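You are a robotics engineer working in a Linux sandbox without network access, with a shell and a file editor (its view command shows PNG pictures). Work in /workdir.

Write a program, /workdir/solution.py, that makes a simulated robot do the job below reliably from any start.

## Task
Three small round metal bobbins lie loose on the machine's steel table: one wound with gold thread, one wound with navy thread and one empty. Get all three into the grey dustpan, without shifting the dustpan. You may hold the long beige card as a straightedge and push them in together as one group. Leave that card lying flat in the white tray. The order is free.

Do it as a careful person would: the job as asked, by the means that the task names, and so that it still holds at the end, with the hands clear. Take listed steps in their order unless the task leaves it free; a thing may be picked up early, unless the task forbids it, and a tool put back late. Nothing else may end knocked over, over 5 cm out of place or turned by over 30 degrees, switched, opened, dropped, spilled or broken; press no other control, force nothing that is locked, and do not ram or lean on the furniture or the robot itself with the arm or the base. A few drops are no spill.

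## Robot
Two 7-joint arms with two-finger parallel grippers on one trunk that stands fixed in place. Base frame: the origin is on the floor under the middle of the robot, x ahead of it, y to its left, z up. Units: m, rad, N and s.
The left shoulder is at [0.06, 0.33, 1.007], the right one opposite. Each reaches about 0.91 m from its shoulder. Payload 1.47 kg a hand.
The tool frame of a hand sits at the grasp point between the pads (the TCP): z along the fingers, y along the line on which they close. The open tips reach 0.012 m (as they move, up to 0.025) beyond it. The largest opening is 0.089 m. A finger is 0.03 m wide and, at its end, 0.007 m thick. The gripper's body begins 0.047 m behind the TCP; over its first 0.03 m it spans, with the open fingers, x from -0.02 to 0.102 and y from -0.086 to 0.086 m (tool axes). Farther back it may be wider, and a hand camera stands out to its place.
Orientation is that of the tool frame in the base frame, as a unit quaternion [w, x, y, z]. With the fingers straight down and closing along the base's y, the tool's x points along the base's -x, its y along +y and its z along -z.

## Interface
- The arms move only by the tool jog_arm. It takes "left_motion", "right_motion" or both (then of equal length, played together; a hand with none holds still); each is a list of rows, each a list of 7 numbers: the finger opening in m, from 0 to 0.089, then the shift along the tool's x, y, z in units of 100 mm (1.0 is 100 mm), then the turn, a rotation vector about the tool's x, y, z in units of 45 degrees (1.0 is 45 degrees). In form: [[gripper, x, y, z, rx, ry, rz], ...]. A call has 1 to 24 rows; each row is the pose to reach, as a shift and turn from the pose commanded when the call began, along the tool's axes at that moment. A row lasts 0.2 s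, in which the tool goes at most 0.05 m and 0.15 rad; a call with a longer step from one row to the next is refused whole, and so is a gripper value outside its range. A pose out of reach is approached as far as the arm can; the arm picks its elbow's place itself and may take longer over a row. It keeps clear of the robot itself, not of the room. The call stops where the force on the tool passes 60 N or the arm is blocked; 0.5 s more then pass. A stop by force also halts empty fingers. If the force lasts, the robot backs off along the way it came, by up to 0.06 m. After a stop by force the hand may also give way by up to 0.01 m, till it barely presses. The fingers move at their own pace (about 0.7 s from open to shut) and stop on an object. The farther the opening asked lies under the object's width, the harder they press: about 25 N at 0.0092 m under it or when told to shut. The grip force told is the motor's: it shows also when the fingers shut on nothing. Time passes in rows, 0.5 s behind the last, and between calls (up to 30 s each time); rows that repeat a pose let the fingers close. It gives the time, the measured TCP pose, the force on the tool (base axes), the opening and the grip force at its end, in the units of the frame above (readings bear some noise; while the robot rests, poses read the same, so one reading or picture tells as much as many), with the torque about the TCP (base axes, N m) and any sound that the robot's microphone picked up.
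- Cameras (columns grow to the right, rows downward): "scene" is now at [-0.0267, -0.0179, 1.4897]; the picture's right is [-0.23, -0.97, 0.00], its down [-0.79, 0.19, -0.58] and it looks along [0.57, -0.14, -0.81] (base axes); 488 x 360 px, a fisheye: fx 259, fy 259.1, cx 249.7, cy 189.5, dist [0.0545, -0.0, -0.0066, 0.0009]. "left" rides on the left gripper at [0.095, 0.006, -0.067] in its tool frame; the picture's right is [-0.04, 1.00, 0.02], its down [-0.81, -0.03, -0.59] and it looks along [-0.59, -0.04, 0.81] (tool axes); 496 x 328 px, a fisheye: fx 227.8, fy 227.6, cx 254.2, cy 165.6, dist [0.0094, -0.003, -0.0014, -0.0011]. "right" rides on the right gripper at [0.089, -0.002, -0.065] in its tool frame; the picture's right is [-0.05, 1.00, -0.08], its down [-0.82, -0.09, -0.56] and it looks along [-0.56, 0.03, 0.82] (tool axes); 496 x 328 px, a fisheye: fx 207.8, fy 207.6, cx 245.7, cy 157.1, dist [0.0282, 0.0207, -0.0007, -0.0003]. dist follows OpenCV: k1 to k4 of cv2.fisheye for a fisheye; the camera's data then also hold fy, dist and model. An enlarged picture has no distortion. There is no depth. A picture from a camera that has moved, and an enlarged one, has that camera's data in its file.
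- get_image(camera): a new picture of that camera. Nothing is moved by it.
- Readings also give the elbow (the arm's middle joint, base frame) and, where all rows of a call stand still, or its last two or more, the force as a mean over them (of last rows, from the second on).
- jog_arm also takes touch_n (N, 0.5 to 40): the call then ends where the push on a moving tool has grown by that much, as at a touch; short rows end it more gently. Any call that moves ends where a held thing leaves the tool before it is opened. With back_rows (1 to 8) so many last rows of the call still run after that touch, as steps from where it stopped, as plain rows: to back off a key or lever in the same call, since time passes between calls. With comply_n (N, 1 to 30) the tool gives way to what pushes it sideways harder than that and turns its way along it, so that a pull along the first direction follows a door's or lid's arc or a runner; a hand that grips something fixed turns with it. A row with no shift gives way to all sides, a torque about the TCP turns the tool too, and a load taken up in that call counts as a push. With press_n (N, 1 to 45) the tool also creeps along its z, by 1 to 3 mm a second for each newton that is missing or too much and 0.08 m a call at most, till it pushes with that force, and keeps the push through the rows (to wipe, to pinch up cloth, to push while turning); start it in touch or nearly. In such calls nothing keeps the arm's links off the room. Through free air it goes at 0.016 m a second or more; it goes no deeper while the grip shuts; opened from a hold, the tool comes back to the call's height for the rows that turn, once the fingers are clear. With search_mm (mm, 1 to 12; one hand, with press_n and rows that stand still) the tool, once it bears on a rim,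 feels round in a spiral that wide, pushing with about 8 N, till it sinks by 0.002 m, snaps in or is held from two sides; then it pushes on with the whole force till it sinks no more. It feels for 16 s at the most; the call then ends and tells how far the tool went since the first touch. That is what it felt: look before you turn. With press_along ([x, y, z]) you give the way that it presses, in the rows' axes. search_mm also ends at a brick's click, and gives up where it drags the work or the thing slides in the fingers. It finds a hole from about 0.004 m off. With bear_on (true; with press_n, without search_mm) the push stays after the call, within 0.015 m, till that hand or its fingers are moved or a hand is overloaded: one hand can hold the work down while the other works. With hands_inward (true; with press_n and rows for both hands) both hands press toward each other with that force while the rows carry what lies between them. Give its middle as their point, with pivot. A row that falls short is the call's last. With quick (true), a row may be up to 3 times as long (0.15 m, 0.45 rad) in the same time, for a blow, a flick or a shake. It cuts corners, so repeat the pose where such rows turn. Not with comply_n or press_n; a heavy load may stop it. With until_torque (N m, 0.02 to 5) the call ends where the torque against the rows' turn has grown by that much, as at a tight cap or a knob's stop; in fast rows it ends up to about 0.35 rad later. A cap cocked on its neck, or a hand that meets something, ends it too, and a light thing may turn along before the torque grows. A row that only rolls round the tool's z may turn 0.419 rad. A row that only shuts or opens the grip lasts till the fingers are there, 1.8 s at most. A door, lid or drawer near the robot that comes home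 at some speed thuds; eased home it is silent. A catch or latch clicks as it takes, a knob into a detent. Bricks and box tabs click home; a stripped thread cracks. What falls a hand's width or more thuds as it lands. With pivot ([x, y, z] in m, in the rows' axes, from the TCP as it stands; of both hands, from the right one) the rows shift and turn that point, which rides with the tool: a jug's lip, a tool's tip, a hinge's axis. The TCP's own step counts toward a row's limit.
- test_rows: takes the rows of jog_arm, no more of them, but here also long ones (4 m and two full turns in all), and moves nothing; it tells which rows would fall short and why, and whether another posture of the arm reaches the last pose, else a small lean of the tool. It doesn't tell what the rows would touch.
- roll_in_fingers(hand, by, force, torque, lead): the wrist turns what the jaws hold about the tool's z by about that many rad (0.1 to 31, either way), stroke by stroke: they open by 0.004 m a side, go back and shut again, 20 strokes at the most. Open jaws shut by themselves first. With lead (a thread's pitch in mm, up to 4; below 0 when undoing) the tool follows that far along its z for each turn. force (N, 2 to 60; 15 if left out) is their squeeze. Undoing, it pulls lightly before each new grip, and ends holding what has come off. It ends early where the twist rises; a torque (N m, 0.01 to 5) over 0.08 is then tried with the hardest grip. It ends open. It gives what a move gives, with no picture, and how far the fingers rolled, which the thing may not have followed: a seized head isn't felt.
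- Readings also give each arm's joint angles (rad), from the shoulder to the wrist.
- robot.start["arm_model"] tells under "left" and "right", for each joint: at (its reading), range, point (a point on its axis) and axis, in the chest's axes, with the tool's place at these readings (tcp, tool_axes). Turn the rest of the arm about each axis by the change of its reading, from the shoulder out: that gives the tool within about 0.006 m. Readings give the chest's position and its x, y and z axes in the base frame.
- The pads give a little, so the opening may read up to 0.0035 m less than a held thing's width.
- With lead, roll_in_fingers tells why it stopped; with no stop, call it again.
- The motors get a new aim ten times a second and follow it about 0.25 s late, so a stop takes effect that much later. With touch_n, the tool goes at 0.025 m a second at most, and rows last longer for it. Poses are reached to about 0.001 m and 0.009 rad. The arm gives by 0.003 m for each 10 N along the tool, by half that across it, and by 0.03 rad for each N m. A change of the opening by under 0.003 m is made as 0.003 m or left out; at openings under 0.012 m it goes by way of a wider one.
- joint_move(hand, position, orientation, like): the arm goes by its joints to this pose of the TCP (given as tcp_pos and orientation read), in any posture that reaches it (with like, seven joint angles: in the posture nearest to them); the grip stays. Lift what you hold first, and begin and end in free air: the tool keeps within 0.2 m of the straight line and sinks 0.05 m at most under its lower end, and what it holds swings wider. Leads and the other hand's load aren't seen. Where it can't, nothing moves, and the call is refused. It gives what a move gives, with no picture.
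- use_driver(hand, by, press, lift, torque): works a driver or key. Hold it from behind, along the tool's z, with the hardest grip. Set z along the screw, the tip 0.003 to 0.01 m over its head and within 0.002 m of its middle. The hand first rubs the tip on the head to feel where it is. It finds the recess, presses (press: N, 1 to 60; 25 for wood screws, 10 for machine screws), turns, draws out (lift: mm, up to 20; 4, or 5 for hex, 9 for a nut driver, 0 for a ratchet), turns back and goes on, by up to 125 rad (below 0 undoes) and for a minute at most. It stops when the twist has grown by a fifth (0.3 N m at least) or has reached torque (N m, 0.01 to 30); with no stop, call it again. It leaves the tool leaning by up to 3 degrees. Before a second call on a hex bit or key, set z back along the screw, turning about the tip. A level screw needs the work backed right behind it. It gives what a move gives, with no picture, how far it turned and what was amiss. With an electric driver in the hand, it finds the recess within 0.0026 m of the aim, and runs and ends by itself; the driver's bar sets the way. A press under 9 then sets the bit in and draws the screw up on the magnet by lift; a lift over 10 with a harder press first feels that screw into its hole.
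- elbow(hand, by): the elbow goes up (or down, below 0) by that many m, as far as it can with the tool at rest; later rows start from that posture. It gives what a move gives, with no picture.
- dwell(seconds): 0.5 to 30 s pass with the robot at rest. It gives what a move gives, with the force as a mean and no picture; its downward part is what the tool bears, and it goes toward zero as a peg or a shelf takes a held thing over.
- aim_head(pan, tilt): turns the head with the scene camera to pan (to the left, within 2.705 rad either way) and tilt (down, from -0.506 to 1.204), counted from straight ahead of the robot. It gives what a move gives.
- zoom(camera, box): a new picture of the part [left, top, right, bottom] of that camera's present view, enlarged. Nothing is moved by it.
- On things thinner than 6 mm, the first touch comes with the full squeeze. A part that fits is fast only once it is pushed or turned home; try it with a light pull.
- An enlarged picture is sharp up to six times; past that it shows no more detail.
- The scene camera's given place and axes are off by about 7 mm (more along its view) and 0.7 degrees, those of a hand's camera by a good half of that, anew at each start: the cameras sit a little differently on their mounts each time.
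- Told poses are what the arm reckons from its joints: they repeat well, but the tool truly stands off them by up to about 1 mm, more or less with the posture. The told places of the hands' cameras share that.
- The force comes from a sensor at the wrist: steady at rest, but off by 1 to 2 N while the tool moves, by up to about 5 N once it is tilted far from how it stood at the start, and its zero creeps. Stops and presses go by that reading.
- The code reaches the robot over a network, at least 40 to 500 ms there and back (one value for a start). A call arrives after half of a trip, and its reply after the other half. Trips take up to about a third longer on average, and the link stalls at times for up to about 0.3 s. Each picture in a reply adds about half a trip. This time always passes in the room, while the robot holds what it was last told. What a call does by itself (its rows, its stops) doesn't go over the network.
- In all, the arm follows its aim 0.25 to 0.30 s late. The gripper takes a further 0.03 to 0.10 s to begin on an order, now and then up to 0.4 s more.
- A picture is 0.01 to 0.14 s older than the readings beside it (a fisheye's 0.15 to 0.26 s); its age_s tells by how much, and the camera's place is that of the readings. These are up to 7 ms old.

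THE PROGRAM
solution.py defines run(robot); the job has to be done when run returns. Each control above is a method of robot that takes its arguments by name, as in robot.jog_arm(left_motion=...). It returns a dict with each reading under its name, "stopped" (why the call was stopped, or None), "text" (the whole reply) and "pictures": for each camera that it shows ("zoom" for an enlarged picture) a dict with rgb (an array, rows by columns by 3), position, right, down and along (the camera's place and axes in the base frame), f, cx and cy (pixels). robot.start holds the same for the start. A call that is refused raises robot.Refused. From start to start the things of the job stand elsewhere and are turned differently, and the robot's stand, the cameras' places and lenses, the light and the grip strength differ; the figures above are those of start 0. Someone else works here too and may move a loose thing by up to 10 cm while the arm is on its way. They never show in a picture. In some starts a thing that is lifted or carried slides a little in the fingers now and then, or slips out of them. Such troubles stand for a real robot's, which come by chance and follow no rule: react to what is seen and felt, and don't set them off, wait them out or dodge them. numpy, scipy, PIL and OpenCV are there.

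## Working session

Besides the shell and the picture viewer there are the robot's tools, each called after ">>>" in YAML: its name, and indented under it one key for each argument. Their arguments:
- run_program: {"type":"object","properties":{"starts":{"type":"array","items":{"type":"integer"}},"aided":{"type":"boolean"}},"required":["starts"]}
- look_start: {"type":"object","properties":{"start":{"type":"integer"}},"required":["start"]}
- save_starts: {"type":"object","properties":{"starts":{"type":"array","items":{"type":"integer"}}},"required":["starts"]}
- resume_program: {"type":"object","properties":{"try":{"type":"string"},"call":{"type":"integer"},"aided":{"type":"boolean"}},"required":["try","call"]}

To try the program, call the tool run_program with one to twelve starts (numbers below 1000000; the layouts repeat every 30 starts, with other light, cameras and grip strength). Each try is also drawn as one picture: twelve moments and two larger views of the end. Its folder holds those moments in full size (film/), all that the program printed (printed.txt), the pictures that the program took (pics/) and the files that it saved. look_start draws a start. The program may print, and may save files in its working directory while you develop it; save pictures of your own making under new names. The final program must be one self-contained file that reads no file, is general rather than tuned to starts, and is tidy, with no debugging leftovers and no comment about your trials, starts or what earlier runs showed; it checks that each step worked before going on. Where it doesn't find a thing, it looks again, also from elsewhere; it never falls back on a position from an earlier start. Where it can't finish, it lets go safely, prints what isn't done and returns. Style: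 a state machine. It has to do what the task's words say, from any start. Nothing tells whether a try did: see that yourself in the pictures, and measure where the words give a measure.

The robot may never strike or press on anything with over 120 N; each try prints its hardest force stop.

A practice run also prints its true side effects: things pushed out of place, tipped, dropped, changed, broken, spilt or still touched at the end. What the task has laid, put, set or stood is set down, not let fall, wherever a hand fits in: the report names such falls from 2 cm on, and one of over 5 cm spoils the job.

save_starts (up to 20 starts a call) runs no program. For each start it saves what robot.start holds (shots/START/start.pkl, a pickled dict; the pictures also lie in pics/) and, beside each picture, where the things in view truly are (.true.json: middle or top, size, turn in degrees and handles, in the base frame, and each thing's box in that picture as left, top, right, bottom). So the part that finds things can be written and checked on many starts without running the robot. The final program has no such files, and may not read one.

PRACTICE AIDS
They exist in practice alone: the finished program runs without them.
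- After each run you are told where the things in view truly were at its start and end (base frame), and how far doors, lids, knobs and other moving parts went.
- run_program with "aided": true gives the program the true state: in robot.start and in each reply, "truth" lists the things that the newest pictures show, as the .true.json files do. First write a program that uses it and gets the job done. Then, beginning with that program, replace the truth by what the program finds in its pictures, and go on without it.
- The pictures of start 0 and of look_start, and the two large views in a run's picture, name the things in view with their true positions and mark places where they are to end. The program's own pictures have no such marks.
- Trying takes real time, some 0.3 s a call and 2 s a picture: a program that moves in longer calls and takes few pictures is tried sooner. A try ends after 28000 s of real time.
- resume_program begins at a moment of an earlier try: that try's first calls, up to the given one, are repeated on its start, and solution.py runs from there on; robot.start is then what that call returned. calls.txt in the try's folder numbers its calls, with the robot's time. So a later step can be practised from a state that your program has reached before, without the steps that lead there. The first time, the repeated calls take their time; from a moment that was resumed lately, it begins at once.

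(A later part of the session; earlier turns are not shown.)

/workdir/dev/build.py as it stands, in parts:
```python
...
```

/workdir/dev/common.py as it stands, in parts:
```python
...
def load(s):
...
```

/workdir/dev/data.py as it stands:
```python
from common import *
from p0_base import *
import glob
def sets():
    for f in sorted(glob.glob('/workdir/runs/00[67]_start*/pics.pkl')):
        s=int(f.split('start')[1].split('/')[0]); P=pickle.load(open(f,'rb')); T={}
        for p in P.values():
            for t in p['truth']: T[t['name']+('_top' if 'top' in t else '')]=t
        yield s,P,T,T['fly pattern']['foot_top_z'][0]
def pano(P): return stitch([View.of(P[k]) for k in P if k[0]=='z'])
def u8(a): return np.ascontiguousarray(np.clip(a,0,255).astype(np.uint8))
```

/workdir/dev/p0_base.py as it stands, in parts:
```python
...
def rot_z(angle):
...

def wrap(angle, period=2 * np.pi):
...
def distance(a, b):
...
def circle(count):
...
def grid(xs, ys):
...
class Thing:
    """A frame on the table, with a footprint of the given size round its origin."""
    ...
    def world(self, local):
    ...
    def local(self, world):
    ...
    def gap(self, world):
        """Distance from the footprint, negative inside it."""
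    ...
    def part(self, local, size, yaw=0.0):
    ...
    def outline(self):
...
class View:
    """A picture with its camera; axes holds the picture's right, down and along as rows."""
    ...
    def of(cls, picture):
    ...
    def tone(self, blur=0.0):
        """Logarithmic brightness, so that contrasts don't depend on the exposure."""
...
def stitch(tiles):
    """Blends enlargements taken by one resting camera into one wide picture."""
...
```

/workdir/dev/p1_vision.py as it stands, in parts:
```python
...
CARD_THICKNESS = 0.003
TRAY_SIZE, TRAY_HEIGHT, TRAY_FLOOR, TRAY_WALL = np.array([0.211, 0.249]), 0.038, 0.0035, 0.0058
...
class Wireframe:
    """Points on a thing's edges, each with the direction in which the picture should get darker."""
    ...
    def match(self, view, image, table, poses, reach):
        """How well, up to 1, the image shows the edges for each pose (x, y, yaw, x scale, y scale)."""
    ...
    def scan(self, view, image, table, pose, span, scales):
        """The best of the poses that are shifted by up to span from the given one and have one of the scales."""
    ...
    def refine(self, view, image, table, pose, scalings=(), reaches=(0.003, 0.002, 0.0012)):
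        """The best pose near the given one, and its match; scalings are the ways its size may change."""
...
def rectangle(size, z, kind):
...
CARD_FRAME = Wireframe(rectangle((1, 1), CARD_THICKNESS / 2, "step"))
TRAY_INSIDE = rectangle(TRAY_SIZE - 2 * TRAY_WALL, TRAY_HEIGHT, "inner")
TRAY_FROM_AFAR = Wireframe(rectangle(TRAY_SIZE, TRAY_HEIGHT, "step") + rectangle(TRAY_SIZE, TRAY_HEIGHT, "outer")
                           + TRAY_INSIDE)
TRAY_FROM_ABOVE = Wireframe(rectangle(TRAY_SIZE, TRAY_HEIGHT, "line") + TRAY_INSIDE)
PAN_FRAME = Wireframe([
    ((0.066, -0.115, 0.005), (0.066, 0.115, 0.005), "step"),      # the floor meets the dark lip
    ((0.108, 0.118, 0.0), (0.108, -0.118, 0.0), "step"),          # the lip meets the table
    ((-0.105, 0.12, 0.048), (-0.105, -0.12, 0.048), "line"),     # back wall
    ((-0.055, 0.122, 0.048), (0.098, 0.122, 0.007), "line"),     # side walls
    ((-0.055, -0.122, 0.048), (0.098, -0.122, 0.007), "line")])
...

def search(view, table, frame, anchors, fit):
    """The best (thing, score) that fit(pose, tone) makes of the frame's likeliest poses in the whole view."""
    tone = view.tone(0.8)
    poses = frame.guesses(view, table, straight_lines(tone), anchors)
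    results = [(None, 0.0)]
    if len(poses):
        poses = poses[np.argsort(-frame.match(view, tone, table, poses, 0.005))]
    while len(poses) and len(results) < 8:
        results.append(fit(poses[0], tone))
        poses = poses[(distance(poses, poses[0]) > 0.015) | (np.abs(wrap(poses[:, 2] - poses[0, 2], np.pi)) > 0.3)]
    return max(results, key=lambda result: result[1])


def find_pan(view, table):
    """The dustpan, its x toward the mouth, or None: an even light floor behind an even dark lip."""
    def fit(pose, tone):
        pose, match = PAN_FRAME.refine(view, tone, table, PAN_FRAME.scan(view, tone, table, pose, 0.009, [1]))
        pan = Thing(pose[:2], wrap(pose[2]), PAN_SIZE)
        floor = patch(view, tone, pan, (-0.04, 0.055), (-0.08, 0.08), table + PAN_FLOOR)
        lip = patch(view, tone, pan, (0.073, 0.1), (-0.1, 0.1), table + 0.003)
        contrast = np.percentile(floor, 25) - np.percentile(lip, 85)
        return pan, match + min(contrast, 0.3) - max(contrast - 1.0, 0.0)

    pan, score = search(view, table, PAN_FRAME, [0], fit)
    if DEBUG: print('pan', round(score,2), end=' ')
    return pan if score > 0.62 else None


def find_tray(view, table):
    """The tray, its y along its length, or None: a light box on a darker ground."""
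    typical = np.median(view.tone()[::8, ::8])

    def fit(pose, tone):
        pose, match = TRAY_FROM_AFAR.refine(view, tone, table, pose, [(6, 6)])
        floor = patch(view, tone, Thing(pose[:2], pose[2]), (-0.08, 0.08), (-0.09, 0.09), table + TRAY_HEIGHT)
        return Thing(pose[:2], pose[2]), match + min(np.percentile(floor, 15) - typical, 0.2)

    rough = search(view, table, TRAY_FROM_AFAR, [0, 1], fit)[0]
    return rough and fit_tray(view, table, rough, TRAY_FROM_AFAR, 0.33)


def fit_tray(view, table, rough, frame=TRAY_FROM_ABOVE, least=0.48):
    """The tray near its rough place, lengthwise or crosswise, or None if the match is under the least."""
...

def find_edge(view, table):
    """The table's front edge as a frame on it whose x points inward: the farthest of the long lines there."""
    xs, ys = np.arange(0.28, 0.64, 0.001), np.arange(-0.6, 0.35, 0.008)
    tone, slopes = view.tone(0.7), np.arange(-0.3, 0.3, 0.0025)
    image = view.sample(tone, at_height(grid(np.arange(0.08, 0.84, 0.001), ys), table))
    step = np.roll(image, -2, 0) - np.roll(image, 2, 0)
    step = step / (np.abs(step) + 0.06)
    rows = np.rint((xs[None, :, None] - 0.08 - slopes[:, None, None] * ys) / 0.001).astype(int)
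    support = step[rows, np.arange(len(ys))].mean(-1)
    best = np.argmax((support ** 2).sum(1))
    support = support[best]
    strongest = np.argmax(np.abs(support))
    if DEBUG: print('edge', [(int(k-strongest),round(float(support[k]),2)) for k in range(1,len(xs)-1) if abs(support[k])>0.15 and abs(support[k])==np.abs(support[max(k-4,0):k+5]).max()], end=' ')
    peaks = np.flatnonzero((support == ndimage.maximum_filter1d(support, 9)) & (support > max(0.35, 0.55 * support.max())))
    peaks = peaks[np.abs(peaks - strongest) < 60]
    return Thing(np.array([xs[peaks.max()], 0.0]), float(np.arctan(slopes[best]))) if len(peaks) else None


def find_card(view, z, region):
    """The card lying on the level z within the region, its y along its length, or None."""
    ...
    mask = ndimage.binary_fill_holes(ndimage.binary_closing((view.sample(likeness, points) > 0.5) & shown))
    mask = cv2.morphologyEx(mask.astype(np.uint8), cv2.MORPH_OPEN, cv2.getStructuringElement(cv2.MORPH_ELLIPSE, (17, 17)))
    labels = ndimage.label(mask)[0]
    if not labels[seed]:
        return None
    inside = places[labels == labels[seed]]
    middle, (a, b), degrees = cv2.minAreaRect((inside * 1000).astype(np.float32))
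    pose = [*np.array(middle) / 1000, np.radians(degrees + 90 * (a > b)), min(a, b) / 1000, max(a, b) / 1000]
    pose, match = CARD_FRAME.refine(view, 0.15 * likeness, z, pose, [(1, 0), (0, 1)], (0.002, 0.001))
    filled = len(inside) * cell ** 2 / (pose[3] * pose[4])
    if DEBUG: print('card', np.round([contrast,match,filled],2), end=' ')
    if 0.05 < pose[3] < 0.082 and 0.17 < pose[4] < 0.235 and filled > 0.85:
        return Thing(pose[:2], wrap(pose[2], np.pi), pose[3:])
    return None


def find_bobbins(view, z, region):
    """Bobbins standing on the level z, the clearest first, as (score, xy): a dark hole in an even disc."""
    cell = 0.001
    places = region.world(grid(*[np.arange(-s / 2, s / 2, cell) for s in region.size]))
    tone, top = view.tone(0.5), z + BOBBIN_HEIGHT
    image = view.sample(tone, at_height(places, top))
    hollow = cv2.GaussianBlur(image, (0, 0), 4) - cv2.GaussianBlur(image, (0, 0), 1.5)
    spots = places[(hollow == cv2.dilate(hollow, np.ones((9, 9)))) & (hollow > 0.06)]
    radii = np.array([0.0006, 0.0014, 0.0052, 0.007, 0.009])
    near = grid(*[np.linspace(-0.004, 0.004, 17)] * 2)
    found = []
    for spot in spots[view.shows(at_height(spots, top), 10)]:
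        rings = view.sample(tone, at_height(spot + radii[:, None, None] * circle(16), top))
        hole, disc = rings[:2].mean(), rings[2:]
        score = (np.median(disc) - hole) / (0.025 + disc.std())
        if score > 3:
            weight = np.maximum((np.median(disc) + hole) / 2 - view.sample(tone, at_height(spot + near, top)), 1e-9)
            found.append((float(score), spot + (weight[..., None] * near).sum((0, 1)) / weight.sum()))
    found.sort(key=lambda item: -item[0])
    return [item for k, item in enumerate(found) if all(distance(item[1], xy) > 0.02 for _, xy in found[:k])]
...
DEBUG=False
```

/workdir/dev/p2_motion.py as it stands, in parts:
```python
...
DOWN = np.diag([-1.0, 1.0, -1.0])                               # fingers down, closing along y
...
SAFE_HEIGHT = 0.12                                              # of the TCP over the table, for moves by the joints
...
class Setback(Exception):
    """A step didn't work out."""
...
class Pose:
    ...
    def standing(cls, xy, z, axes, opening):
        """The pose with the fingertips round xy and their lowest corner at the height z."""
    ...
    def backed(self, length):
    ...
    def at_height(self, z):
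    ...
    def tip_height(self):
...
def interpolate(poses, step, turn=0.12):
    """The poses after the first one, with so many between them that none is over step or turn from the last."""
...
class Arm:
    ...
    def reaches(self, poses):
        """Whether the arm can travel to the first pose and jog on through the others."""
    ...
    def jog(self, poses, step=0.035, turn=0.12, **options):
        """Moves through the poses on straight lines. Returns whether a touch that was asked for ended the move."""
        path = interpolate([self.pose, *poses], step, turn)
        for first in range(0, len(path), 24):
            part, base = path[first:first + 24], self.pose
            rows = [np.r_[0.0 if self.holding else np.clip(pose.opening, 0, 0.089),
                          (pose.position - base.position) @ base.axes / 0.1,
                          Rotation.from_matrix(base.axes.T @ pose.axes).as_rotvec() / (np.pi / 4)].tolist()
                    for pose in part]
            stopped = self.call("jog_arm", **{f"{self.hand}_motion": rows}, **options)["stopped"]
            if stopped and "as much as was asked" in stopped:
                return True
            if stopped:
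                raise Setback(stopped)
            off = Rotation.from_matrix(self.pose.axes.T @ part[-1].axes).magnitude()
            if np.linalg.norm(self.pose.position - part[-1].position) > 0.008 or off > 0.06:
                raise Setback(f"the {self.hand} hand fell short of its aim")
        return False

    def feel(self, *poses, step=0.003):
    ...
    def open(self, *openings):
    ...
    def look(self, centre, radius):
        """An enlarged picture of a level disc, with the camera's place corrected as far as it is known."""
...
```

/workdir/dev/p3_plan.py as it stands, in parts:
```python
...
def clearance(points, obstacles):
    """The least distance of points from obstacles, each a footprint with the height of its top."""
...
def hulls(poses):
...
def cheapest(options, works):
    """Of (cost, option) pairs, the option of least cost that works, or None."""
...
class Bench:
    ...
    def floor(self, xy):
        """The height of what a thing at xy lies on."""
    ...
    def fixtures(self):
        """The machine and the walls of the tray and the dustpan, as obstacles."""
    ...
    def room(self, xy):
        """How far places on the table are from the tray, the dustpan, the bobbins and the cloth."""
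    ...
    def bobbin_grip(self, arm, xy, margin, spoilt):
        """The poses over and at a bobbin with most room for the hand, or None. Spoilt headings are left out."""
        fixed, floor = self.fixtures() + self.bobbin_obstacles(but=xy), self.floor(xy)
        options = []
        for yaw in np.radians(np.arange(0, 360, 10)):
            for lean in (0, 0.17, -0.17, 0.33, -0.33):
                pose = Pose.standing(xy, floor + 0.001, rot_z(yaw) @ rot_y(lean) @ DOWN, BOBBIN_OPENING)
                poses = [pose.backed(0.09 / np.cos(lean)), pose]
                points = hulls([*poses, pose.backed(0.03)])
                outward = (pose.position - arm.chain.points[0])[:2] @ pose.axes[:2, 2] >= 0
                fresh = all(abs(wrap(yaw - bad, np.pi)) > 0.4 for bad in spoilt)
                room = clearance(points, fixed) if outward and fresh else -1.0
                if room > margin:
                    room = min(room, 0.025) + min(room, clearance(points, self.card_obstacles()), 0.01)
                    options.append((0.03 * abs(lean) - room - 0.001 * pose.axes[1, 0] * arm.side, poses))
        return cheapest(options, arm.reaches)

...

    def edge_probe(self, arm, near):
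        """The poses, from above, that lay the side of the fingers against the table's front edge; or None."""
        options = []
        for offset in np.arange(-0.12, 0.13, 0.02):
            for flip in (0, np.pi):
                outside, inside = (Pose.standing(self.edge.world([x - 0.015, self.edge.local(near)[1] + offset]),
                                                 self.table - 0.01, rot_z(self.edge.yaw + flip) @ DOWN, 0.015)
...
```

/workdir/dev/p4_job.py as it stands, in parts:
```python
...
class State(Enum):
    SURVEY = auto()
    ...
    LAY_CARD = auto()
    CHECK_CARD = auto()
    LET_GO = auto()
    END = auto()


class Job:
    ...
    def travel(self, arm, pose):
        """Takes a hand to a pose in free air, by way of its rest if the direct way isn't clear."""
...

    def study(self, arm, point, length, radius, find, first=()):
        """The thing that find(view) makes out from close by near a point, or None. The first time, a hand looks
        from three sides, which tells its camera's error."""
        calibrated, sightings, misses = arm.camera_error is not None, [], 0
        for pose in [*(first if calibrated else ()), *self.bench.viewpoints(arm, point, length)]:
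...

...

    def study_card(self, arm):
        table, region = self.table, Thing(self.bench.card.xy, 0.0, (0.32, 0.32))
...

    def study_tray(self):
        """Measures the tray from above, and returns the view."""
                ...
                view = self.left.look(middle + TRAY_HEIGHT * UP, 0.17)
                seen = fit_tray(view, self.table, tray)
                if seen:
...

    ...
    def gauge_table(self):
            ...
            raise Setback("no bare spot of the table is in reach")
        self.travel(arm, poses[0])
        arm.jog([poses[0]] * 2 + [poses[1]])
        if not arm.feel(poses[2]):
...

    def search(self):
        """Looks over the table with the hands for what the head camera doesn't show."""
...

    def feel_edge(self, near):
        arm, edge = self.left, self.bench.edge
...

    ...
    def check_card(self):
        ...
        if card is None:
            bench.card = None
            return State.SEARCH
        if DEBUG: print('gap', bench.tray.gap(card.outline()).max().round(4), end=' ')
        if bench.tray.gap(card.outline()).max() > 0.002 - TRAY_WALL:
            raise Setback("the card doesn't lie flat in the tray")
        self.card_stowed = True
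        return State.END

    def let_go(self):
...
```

View /workdir/dev/a.png

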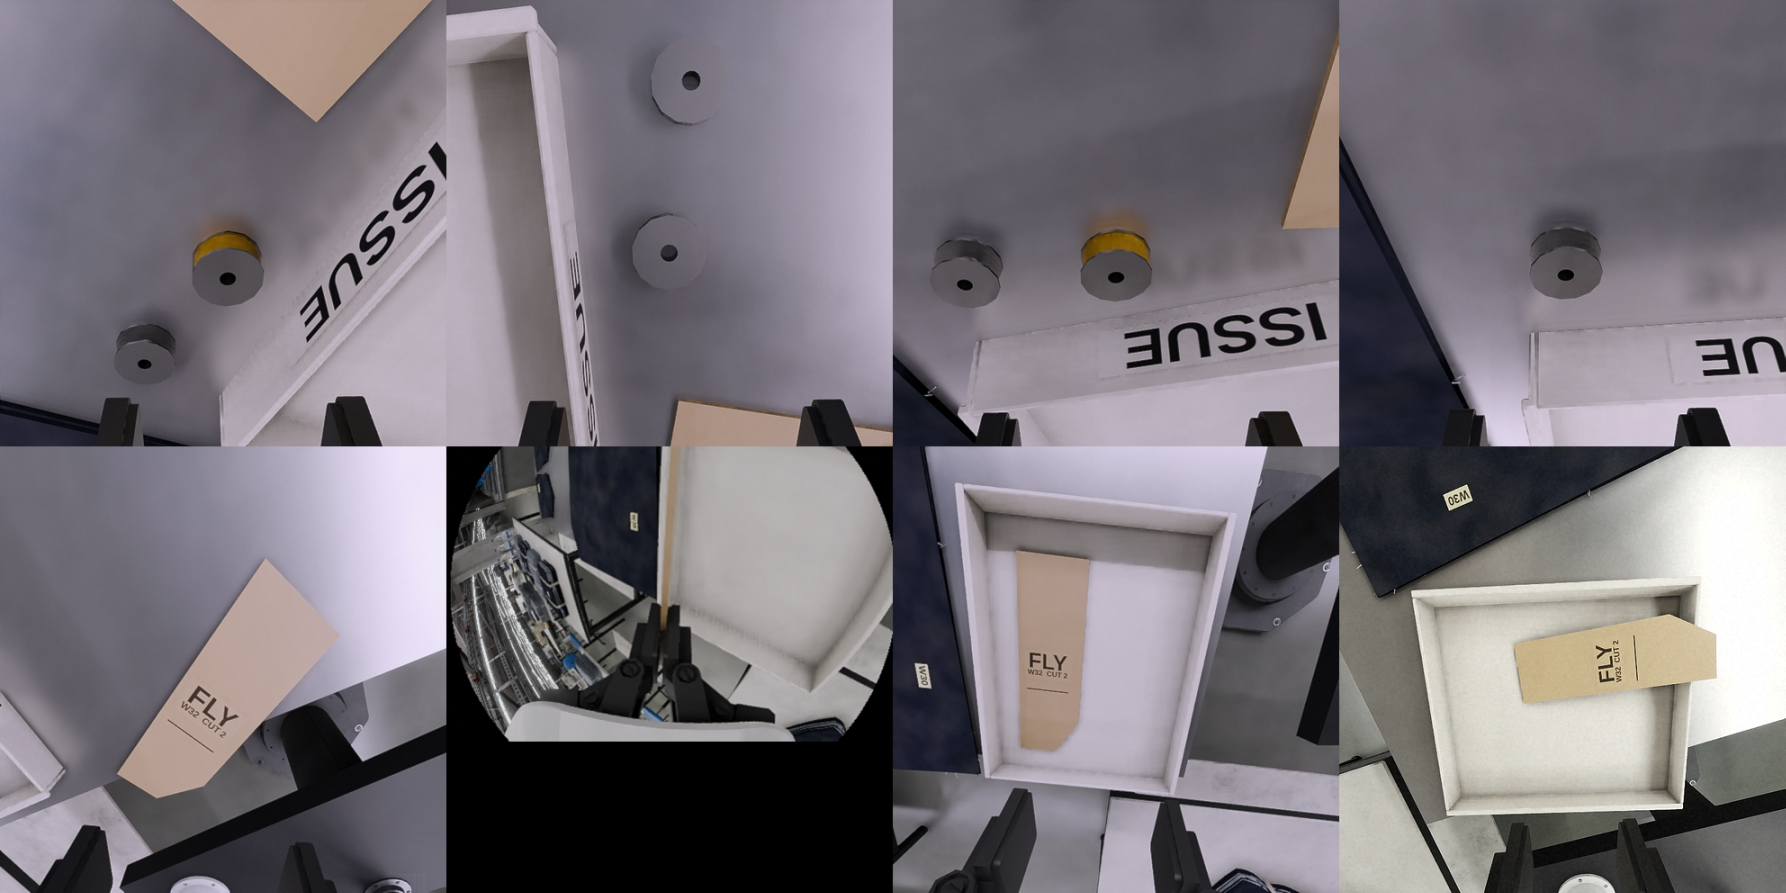

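```bash
cd /workdir/dev && cat >> data.py <<'E'
import os
def pic(f):
    p=json.load(open(f[:-4]+'.json')); p['rgb']=cv2.imread(f)[...,::-1]; return p
def runpanos(pat,which=None):
    for d in sorted(glob.glob(f'/workdir/runs/{pat}')):
        s=int(d.split('start')[1].split('_')[0]); ns=[int(os.path.basename(f)[:3]) for f in sorted(glob.glob(d+'/pics/*_scene.png'))]
        ns=[n for n in ns if n and all(os.path.exists(f'{d}/pics/{n+k:03d}_zoom.png') for k in (1,2,3,4))]
        for n in (ns if which is None else [ns[k] for k in which if -len(ns)<=k<len(ns)]):
            yield s,n,stitch([View.of(pic(f'{d}/pics/{n+k:03d}_zoom.png')) for k in (1,2,3,4)])
E
cat > t3.py <<'E'
from data import *
from p1_vision import *
import sys
np.set_printoptions(precision=2,suppress=True,linewidth=200)
SIL=Wireframe(rectangle(TRAY_SIZE, TRAY_HEIGHT, "outer"))
def allp():
    for s,P,T,z in sets(): yield s,0,pano(P)
    yield from runpanos('008_start64')
for s,n,v in allp():
    T=load(s%30)[1]; t=T['issue tray']; z=0.92; tone=v.tone(0.8); o=f'{s} {n} '
    for yaw in np.radians([t['yaw'],t['yaw']+90]):
        pose=TRAY_FROM_AFAR.scan(v,tone,z,np.array([*t['centre'][:2],yaw]),0.045,np.arange(.92,1.09,.02))
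        pose,m=TRAY_FROM_AFAR.refine(v,tone,z,pose,[(6,0),(0,6)])
        o+=f"{((pose[:2]-t['centre'][:2])*1000).round()} {pose[3:]} {m:.2f} {np.array([SIL.match(v,tone,z,pose,r)[0] for r in (.002,.008,.016,.028)])} | "
    print(o)
E
python3 t3.py
```

```text
30 0 [-13.   5.] [1.05 1.04] 0.64 [0.82 0.79 0.82 0.74] | [-29. -21.] [0.96 0.97] 0.37 [0.44 0.44 0.44 0.56] | 
31 0 [-14. -12.] [1.02 1.  ] 0.52 [0.62 0.61 0.62 0.5 ] | [-36.   4.] [1.03 1.04] 0.35 [0.47 0.48 0.38 0.29] | 
32 0 [18. -5.] [1.08 1.05] 0.63 [0.76 0.74 0.56 0.49] | [ 20. -37.] [0.93 0.91] 0.45 [0.59 0.62 0.42 0.49] | 
33 0 [-2. -4.] [1.06 1.05] 0.64 [0.81 0.56 0.68 0.8 ] | [-25.   9.] [1.11 1.06] 0.40 [0.46 0.54 0.58 0.69] | 
34 0 [-5. 10.] [1.02 1.01] 0.57 [0.75 0.65 0.76 0.69] | [-22.  28.] [1.04 1.02] 0.47 [0.68 0.62 0.41 0.43] | 
35 0 [-19. -14.] [0.98 0.95] 0.40 [0.36 0.59 0.64 0.6 ] | [-40.  -0.] [0.97 0.98] 0.38 [0.6  0.51 0.21 0.35] | 
36 0 [0. 8.] [1.02 1.01] 0.51 [0.74 0.67 0.69 0.56] | [-19.  25.] [1.05 1.03] 0.46 [0.72 0.68 0.24 0.44] | 
37 0 [15. 13.] [1.02 1.  ] 0.52 [0.74 0.67 0.74 0.69] | [-6. 28.] [1.04 1.03] 0.42 [0.58 0.53 0.31 0.36] | 
38 0 [-2. -3.] [0.98 0.98] 0.53 [0.77 0.78 0.81 0.78] | [ 23. -15.] [0.91 0.92] 0.39 [0.48 0.57 0.51 0.69] | 
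39 0 [10.  5.] [1.06 1.03] 0.60 [0.78 0.72 0.81 0.68] | [-6. 23.] [1.06 1.03] 0.46 [0.58 0.62 0.41 0.44] | 
40 0 [-13.   1.] [1.01 0.99] 0.53 [0.72 0.63 0.52 0.68] | [-33.  16.] [1.04 1.02] 0.40 [0.56 0.7  0.24 0.59] | 
41 0 [13. -4.] [1.03 1.  ] 0.56 [0.59 0.71 0.81 0.73] | [ 3. 17.] [0.97 0.95] 0.39 [0.47 0.47 0.57 0.57] | 
42 0 [-7.  9.] [0.99 0.98] 0.55 [0.75 0.73 0.44 0.68] | [-26.  27.] [0.96 0.98] 0.39 [0.45 0.54 0.59 0.65] | 
43 0 [-10.   5.] [1.   0.97] 0.50 [0.5  0.75 0.81 0.66] | [-23.  27.] [0.94 0.94] 0.42 [0.46 0.43 0.48 0.25] | 
44 0 [13.  6.] [1.07 1.04] 0.62 [0.74 0.69 0.75 0.66] | [ 14. -25.] [0.93 0.9 ] 0.45 [0.59 0.6  0.69 0.67] | 
46 0 [17.  4.] [1.   0.99] 0.52 [0.78 0.74 0.66 0.74] | [-5. 18.] [1.03 1.01] 0.47 [0.5  0.47 0.47 0.42] | 
47 0 [ 0. 11.] [1.08 1.07] 0.64 [0.77 0.54 0.7  0.79] | [-12.  46.] [0.92 0.92] 0.45 [0.56 0.59 0.59 0.6 ] | 
48 0 [12.  9.] [1.05 1.01] 0.64 [0.59 0.84 0.69 0.81] | [ -0. -15.] [0.98 0.99] 0.41 [0.42 0.43 0.34 0.57] | 
49 0 [ 1. -2.] [0.99 0.97] 0.54 [0.57 0.67 0.76 0.64] | [-18.  12.] [1.01 0.99] 0.41 [0.54 0.53 0.38 0.43] | 
50 0 [-4. -4.] [1.02 1.01] 0.49 [0.44 0.76 0.78 0.74] | [ 11. -21.] [1.01 0.97] 0.40 [0.47 0.49 0.59 0.51] | 
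51 0 [ 0. -4.] [1.   0.98] 0.57 [0.8  0.75 0.52 0.82] | [-16.  16.] [0.96 0.96] 0.43 [0.54 0.62 0.68 0.58] | 
53 0 [ 2. -6.] [1.   0.98] 0.48 [0.81 0.74 0.86 0.8 ] | [-20.   8.] [1.01 1.02] 0.46 [0.51 0.53 0.39 0.43] | 
54 0 [ 2. -6.] [1.01 1.02] 0.55 [0.68 0.85 0.49 0.67] | [ 33. -14.] [0.9  0.91] 0.39 [0.45 0.52 0.56 0.25] | 
57 0 [16.  2.] [1.   0.99] 0.50 [0.7  0.62 0.64 0.6 ] | [ -1. -15.] [0.98 0.96] 0.37 [0.43 0.3  0.23 0.16] | 
64 5 [-1.  2.] [1.02 0.98] 0.53 [0.41 0.66 0.78 0.71] | [-16.  19.] [1.01 1.  ] 0.48 [0.69 0.64 0.45 0.48] | 
64 41 [1. 1.] [1.   0.98] 0.51 [0.76 0.64 0.77 0.73] | [-16.  19.] [1. 1.] 0.47 [0.68 0.63 0.45 0.47] | 
64 56 [2. 2.] [1.   0.98] 0.50 [0.77 0.64 0.77 0.73] | [-16.  19.] [1.01 1.  ] 0.47 [0.69 0.63 0.45 0.47] | 
64 70 [2. 3.] [1.   0.98] 0.50 [0.76 0.64 0.77 0.74] | [-16.  20.] [1.01 1.  ] 0.46 [0.67 0.62 0.45 0.48] | 
64 92 [0. 3.] [1.02 0.98] 0.51 [0.41 0.65 0.75 0.7 ] | [-16.  20.] [1.01 1.  ] 0.47 [0.68 0.62 0.45 0.47] | 
64 112 [0. 3.] [1.02 0.98] 0.51 [0.41 0.65 0.75 0.68] | [-16.  20.] [1. 1.] 0.47 [0.68 0.62 0.44 0.46] | 
64 160 [2. 3.] [1.   0.98] 0.51 [0.77 0.64 0.76 0.65] | [-15.  21.] [1. 1.] 0.47 [0.68 0.62 0.37 0.41] | 
```

```bash
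cd /workdir/dev && python3 - <<'E'
s=open('p1_vision.py').read()
old=s[s.index("def find_tray("):s.index("def find_edge(")]
s=s.replace(old,'''def tray_fits(view, tone, table, rough, frame):
    """The frame's best pose and match near a rough place of the tray, lengthwise and crosswise."""
    for yaw in (rough.yaw, rough.yaw + np.pi / 2):
        pose = frame.scan(view, tone, table, np.array([*rough.xy, yaw]), 0.045, np.arange(0.92, 1.09, 0.02))
        pose, match = frame.refine(view, tone, table, pose, [(6, 0), (0, 6)])
        yield pose, match - abs(pose[3] - pose[4])


def tray_at(pose):
    return Thing(pose[:2], wrap(pose[2], np.pi), TRAY_SIZE * pose[3:])


def find_tray(view, table):
    """The tray, its y along its length, or None: a light box with darker ground all round it."""
    tone = view.tone(0.8)

    def contrast(pose):
        return np.mean([TRAY_SHAPE.match(view, tone, table, pose, reach) for reach in (0.01, 0.016, 0.022, 0.028)])

    def fit(pose):
        pose, match = TRAY_FROM_AFAR.refine(view, tone, table, pose, [(6, 6)])
        return tray_at(pose), match + contrast(pose)

    rough = search(view, tone, table, TRAY_FROM_AFAR, [0, 1], fit)[0]
    if rough is None:
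        return None
    fits = [(pose, match + contrast(pose)) for pose, match in tray_fits(view, tone, table, rough, TRAY_FROM_AFAR)]
    pose, score = max(fits, key=lambda result: result[1])
    if DEBUG: print('tray', np.round(sorted(r[1] for r in fits),2), end=' ')
    return tray_at(pose) if score > 0.75 else None


def find_tray_from_above(view, table, rough):
    """The tray as a view into it shows it near its rough place, or None."""
    pose, match = max(tray_fits(view, view.tone(0.8), table, rough, TRAY_FROM_ABOVE), key=lambda result: result[1])
    if DEBUG: print('above', round(match,2), end=' ')
    return tray_at(pose) if match > 0.48 else None


''')
s=s.replace('''def search(view, table, frame, anchors, fit):
    """The best (thing, score) that fit(pose, tone) makes of the frame's likeliest poses in the whole view."""
    tone = view.tone(0.8)
''','''def search(view, tone, table, frame, anchors, fit):
    """The best (thing, score) that fit(pose) makes of the frame's likeliest poses in the whole view."""
''').replace("fit(poses[0], tone)","fit(poses[0])").replace('''    def fit(pose, tone):
        pose, match = PAN''','''    tone = view.tone(0.8)

    def fit(pose):
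        pose, match = PAN''').replace("search(view, table, PAN_FRAME","search(view, tone, table, PAN_FRAME")
old=s[s.index("TRAY_FROM_AFAR = "):s.index("TRAY_FROM_ABOVE = ")]
s=s.replace(old,'''TRAY_SHAPE = Wireframe(rectangle(TRAY_SIZE, TRAY_HEIGHT, "outer"))
TRAY_FROM_AFAR = Wireframe(rectangle(TRAY_SIZE, TRAY_HEIGHT, "step") + TRAY_SHAPE.edges + TRAY_INSIDE)
''')
open('p1_vision.py','w').write(s)
s=open('p4_job.py').read().replace("fit_tray(view","find_tray_from_above(view"); open('p4_job.py','w').write(s)
E
cat > t3.py <<'E'
from data import *
from p1_vision import *
import p1_vision as V, sys
V.DEBUG=True
np.set_printoptions(precision=2,suppress=True,linewidth=200)
def allp():
    if 'old' in sys.argv:
        for s,P,T,z in sets(): yield s,0,pano(P)
    yield from runpanos(sys.argv[1],eval(sys.argv[2]))
for s,n,v in allp():
    T=load(s%30)[1]; t=T['issue tray']; z=0.92; print(s,n,end=' '); p=find_tray(v,z)
    print(p and f"{((p.xy-t['centre'][:2])*1000).round()} {wrap(np.degrees(p.yaw)-t['yaw'],180):.0f}",end=' ')
    t=T['dustpan_top'];p=find_pan(v,z)
    print(p and f"{((p.world([-.026,0])-t['top'][:2])*1000).round()} {wrap(np.degrees(p.yaw)-t['yaw'],360):.0f}")
E
python3 t3.py '008*' '[0,1,2,-1]' old
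```

```text
30 0 tray [0.9  1.41] [-13.   5.] 0 pan 1.0 [-14.  -0.] 1
31 0 tray [0.64 1.08] [-14. -12.] 0 pan 0.9 [ -7. -19.] 1
32 0 tray [1.02 1.17] [18. -5.] -1 pan 0.83 [ 15. -12.] -0
33 0 tray [0.98 1.34] [-3. -4.] -1 pan 0.96 [-15.  -8.] -1
34 0 tray [0.9  1.28] [-5. 10.] -0 pan 0.87 [-8.  5.] -0
35 0 tray [0.71 0.96] [-19. -14.] -0 pan 0.86 [-8.  1.] 1
36 0 tray [0.84 1.12] [0. 8.] -0 pan 0.77 [-13.  21.] -0
37 0 tray [0.8  1.19] [15. 13.] 1 pan 0.92 [19.  8.] 1
38 0 tray [1.   1.31] [-2. -3.] 0 pan 0.99 [-0.  2.] 0
39 0 tray [0.88 1.32] [10.  5.] 0 pan 0.89 [ 8. -3.] 0
40 0 tray [0.8  1.12] [-13.   1.] 1 pan 0.89 [-11.  10.] 0
41 0 tray [0.91 1.26] [13. -4.] 0 pan 0.84 [12. -9.] -0
42 0 tray [0.93 1.1 ] [-7.  9.] 1 pan 0.99 [2. 9.] 1
43 0 tray [0.82 1.16] [-10.   5.] -0 pan 0.9 [-12.  11.] 1
44 0 tray [1.05 1.27] [12.  6.] 0 pan 0.82 [15. -0.] 1
46 0 tray [0.88 1.24] [17.  4.] -1 pan 0.77 [ 8. -7.] -2
47 0 tray [1.04 1.34] [ 0. 11.] 0 pan 0.8 [ 2. -8.] 0
48 0 tray [0.96 1.36] [12.  9.] 1 pan 0.82 [19. -7.] -0
49 0 tray [0.93 1.19] [ 1. -2.] -0 pan 0.93 [ 1. -4.] 0
50 0 tray [0.89 1.24] [-4. -4.] -1 pan 0.95 [-15.  -4.] -1
51 0 tray [1.08 1.24] [ 0. -4.] 2 pan 0.88 [13. -5.] 1
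53 0 tray [0.89 1.25] [ 2. -6.] 1 pan 0.95 [-0.  3.] -0
54 0 tray [0.89 1.17] [ 2. -6.] -0 pan 0.93 [ 4. -9.] -0
57 0 tray [0.64 1.14] [16.  2.] -1 pan 0.85 [11. -7.] 0
60 5 tray [0.97 1.39] [-13.  -1.] 1 pan 0.98 [-7.  4.] 1
60 26 tray [0.92 1.39] [-13.  -1.] 1 pan 0.98 [-5.  4.] 1
60 47 tray [1.   1.39] [-13.  -1.] 1 pan 0.98 [-7.  4.] 1
60 218 tray [0.99 1.33] [-13.  -1.] 1 pan 0.98 [-7.  4.] 1
64 5 tray [0.97 1.27] [4. 1.] 0 pan 0.9 [8. 6.] -1
64 41 tray [0.95 1.23] [4. 1.] 0 pan 0.89 [9. 7.] -0
64 56 tray [0.96 1.22] [4. 1.] 1 pan 0.88 [8. 6.] -0
64 160 tray [0.91 1.2 ] [2. 3.] 1 pan 0.88 [9. 6.] -0
```

```bash
cd /workdir/dev && python3 - <<'E'
s=open('p1_vision.py').read()
old=s[s.index("    filled = len(inside)"):s.index("def find_bobbins(")]
s=s.replace(old,'''    filled = len(inside) * cell ** 2 / (pose[3] * pose[4])
    if DEBUG: print('card', np.round([contrast,match,filled],2), end=' ')
    if 0.035 < pose[3] < 0.1 and 0.12 < pose[4] < 0.28 and filled > 0.7:
        return Thing(pose[:2], wrap(pose[2], np.pi), pose[3:])
    return None


def whole(card):
    """The card if it shows in its full shape, as it does when it lies flat and nothing hides it; else None."""
    return card if card and 0.052 < card.size[0] < 0.08 and 0.17 < card.size[1] < 0.232 else None


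''').replace("pose, match = CARD_FRAME.refine(view, 0.15 * likeness, z, pose, [(1, 0), (0, 1)], (0.002, 0.001))","pose = CARD_FRAME.refine(view, 0.15 * likeness, z, pose, [(1, 0), (0, 1)], (0.002, 0.001))[0]").replace("[contrast,match,filled]","[contrast,filled]")
open('p1_vision.py','w').write(s)

s=open('p3_plan.py').read()
s=s.replace("room = min(room, 0.025) + min(","room = 0.1 * min(room, 0.06) + min(room, 0.025) + min(")
s=s.replace('''    def edge_probe(''','''    def card_pull(self, arm):
        """For a card that rests on the tray's rim: the poses, from above, of two fingertips that press on its low
        part and draw it off the rim, into the tray if most of it lies there, else onto the table. Or None."""
        card, tray = self.card, self.tray
        face = card.world(grid(np.linspace(-0.5, 0.5, 15), np.linspace(-0.5, 0.5, 41)).reshape(-1, 2) * card.size)
        depth = tray.gap(face)
        inward = -depth.min() > 0.8 * depth.max()
        grips = card.world(grid(*[np.linspace(-1, 1, 9) * (s / 2 - 0.022) for s in card.size]).reshape(-1, 2))
        if inward:
            goal = Thing(tray.xy, card.yaw + wrap(tray.yaw - card.yaw, np.pi), card.size)
        else:
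            goals = [replace(card, xy=card.xy + length * way, yaw=card.yaw + turn) for turn in (0, -0.4, 0.4)
                     for length in np.arange(0.02, 0.15, 0.01) for way in circle(24)]
            goal = max(goals, key=lambda g: 3 * min(tray.gap(g.outline()).min(), 0.02) - 0.1 * distance(g.xy, card.xy)
                       + min(self.room(g.outline()).min(), 0.01) + 2 * min(self.edge.local(g.xy)[0], 0.05)
                       - 0.01 * abs(g.yaw - card.yaw))
        rim, options = face[np.abs(depth) < np.abs(depth).min() + 0.005], []
        for grip in grips[(tray.gap(grips) < 0) == inward]:
            across = abs(card.local(grip)[0]) < 0.005
            for flip in (0, np.pi):
                poses = [Pose.standing(thing.world(card.local(grip)), self.floor(grip) + CARD_THICKNESS,
                                       rot_z(thing.yaw + across * np.pi / 2 + flip) @ DOWN, 0.03)
                         for thing in (card, goal)]
                options.append((-distance(rim, grip).min() - 0.005 * across,
                                [poses[0].at_height(self.table + SAFE_HEIGHT), poses[0], *interpolate(poses, 0.01)]))
        return cheapest(options, lambda poses: clearance(hulls(poses), self.fixtures()) > 0.006
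                        and min(self.edge.local(pose.position)[0] for pose in poses) > 0.01 and arm.reaches(poses))

    def edge_probe(''')
open('p3_plan.py','w').write(s)

s=open('p4_job.py').read()
s=s.replace("    CHECK_CARD = auto()\n","    CHECK_CARD = auto()\n    PULL_CARD_OFF_RIM = auto()\n")
old=s[s.index("    def study_card("):s.index("    def study_tray(")]
s=s.replace(old,'''    def study_card(self, arm, flat=True):
        level, region = self.table + (0 if flat else TRAY_HEIGHT / 2), Thing(self.bench.card.xy, 0.0, (0.34, 0.34))

        def find(view):
            card = find_card(view, level, region)
            return whole(card) if flat else card

        card = self.study(arm, at_height(region.xy, level + CARD_THICKNESS / 2), 0.17, 0.15, find, calibrate=flat)
        if card is None:
            raise Setback("the card isn't where it was seen")
        return card

''')
s=s.replace("find, first=()):","find, first=(), calibrate=True):").replace("= arm.camera_error is not None, [], 0","= arm.camera_error is not None or not calibrate, [], 0")
old=s[s.index("        self.travel(arm, poses[0])\n        arm.jog([poses[0], poses[1].backed(0.045)"):s.index("    def feel_edge(")]
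s=s.replace(old,'''        self.drag(arm, poses, 0.004, 7.0)
        bench.card = berth
        return State.TAKE_CARD

    def drag(self, arm, poses, slack, force):
        """Lays the fingertips on the card, which may lie higher by slack, and draws it through the poses."""
        above, first = poses[:2]
        self.travel(arm, above)
        arm.jog([above, first.backed(0.07), first.backed(slack + 0.008)], step=0.025)
        if not arm.feel(first.backed(-0.006)) or arm.pose.tip_height() > first.tip_height() + slack:
            raise Setback("the fingers didn't come down on the card")
        if DEBUG: print('tip', round((arm.pose.tip_height()-self.table)*1000,1), end=' ')
        if DEBUG: arm.look(at_height(self.bench.card.xy,self.table),0.13)
        poses = [pose.at_height(arm.pose.position[2]) for pose in poses[1:]]
        arm.jog(poses[:1] * 3 + poses, step=0.008, turn=0.06, press_n=force)
        arm.jog([arm.pose.backed(0.012)], step=0.004)

''')
s=s.replace('''            bench.card = None
            return State.SEARCH
''','''            return State.PULL_CARD_OFF_RIM if bench.card else State.SEARCH
''').replace('''        if bench.tray.gap(card.outline()).max() > 0.002 - TRAY_WALL:
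            raise Setback("the card doesn't lie flat in the tray")
        self.card_stowed = True
        return State.END
''','''        self.card_stowed = whole(card) and bench.tray.gap(card.outline()).max() < 0.002 - TRAY_WALL
        bench.card = bench.card or card
        return State.END if self.card_stowed else State.PULL_CARD_OFF_RIM

    def pull_card_off_rim(self):
        bench = self.bench
        bench.card = self.study_card(self.left, flat=False)
        if DEBUG: print(bench.card, end=' ')
        poses = bench.card_pull(self.left)
        if poses is None:
            raise Setback("the fingers can't get at the card on the tray's rim")
        self.setbacks["card"] += 1
        self.drag(self.left, poses, 0.05, 4.0)
        return State.SURVEY
''')
open('p4_job.py','w').write(s)
s=open('p2_motion.py').read()
s=s.replace('''            off = Rotation.from_matrix(self.pose.axes.T @ part[-1].axes).magnitude()
            if np.linalg.norm(self.pose.position - part[-1].position) > 0.008 or off > 0.06:
''','''            miss = (self.pose.position - part[-1].position) * [1, 1, "press_n" not in options]
            if np.linalg.norm(miss) > 0.008 or np.abs(self.pose.axes - part[-1].axes).max() > 0.06:
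''')
open('p2_motion.py','w').write(s)
E
python3 build.py debug && cd .. && python3 -c "import solution"
```

```text
1323 lines
```

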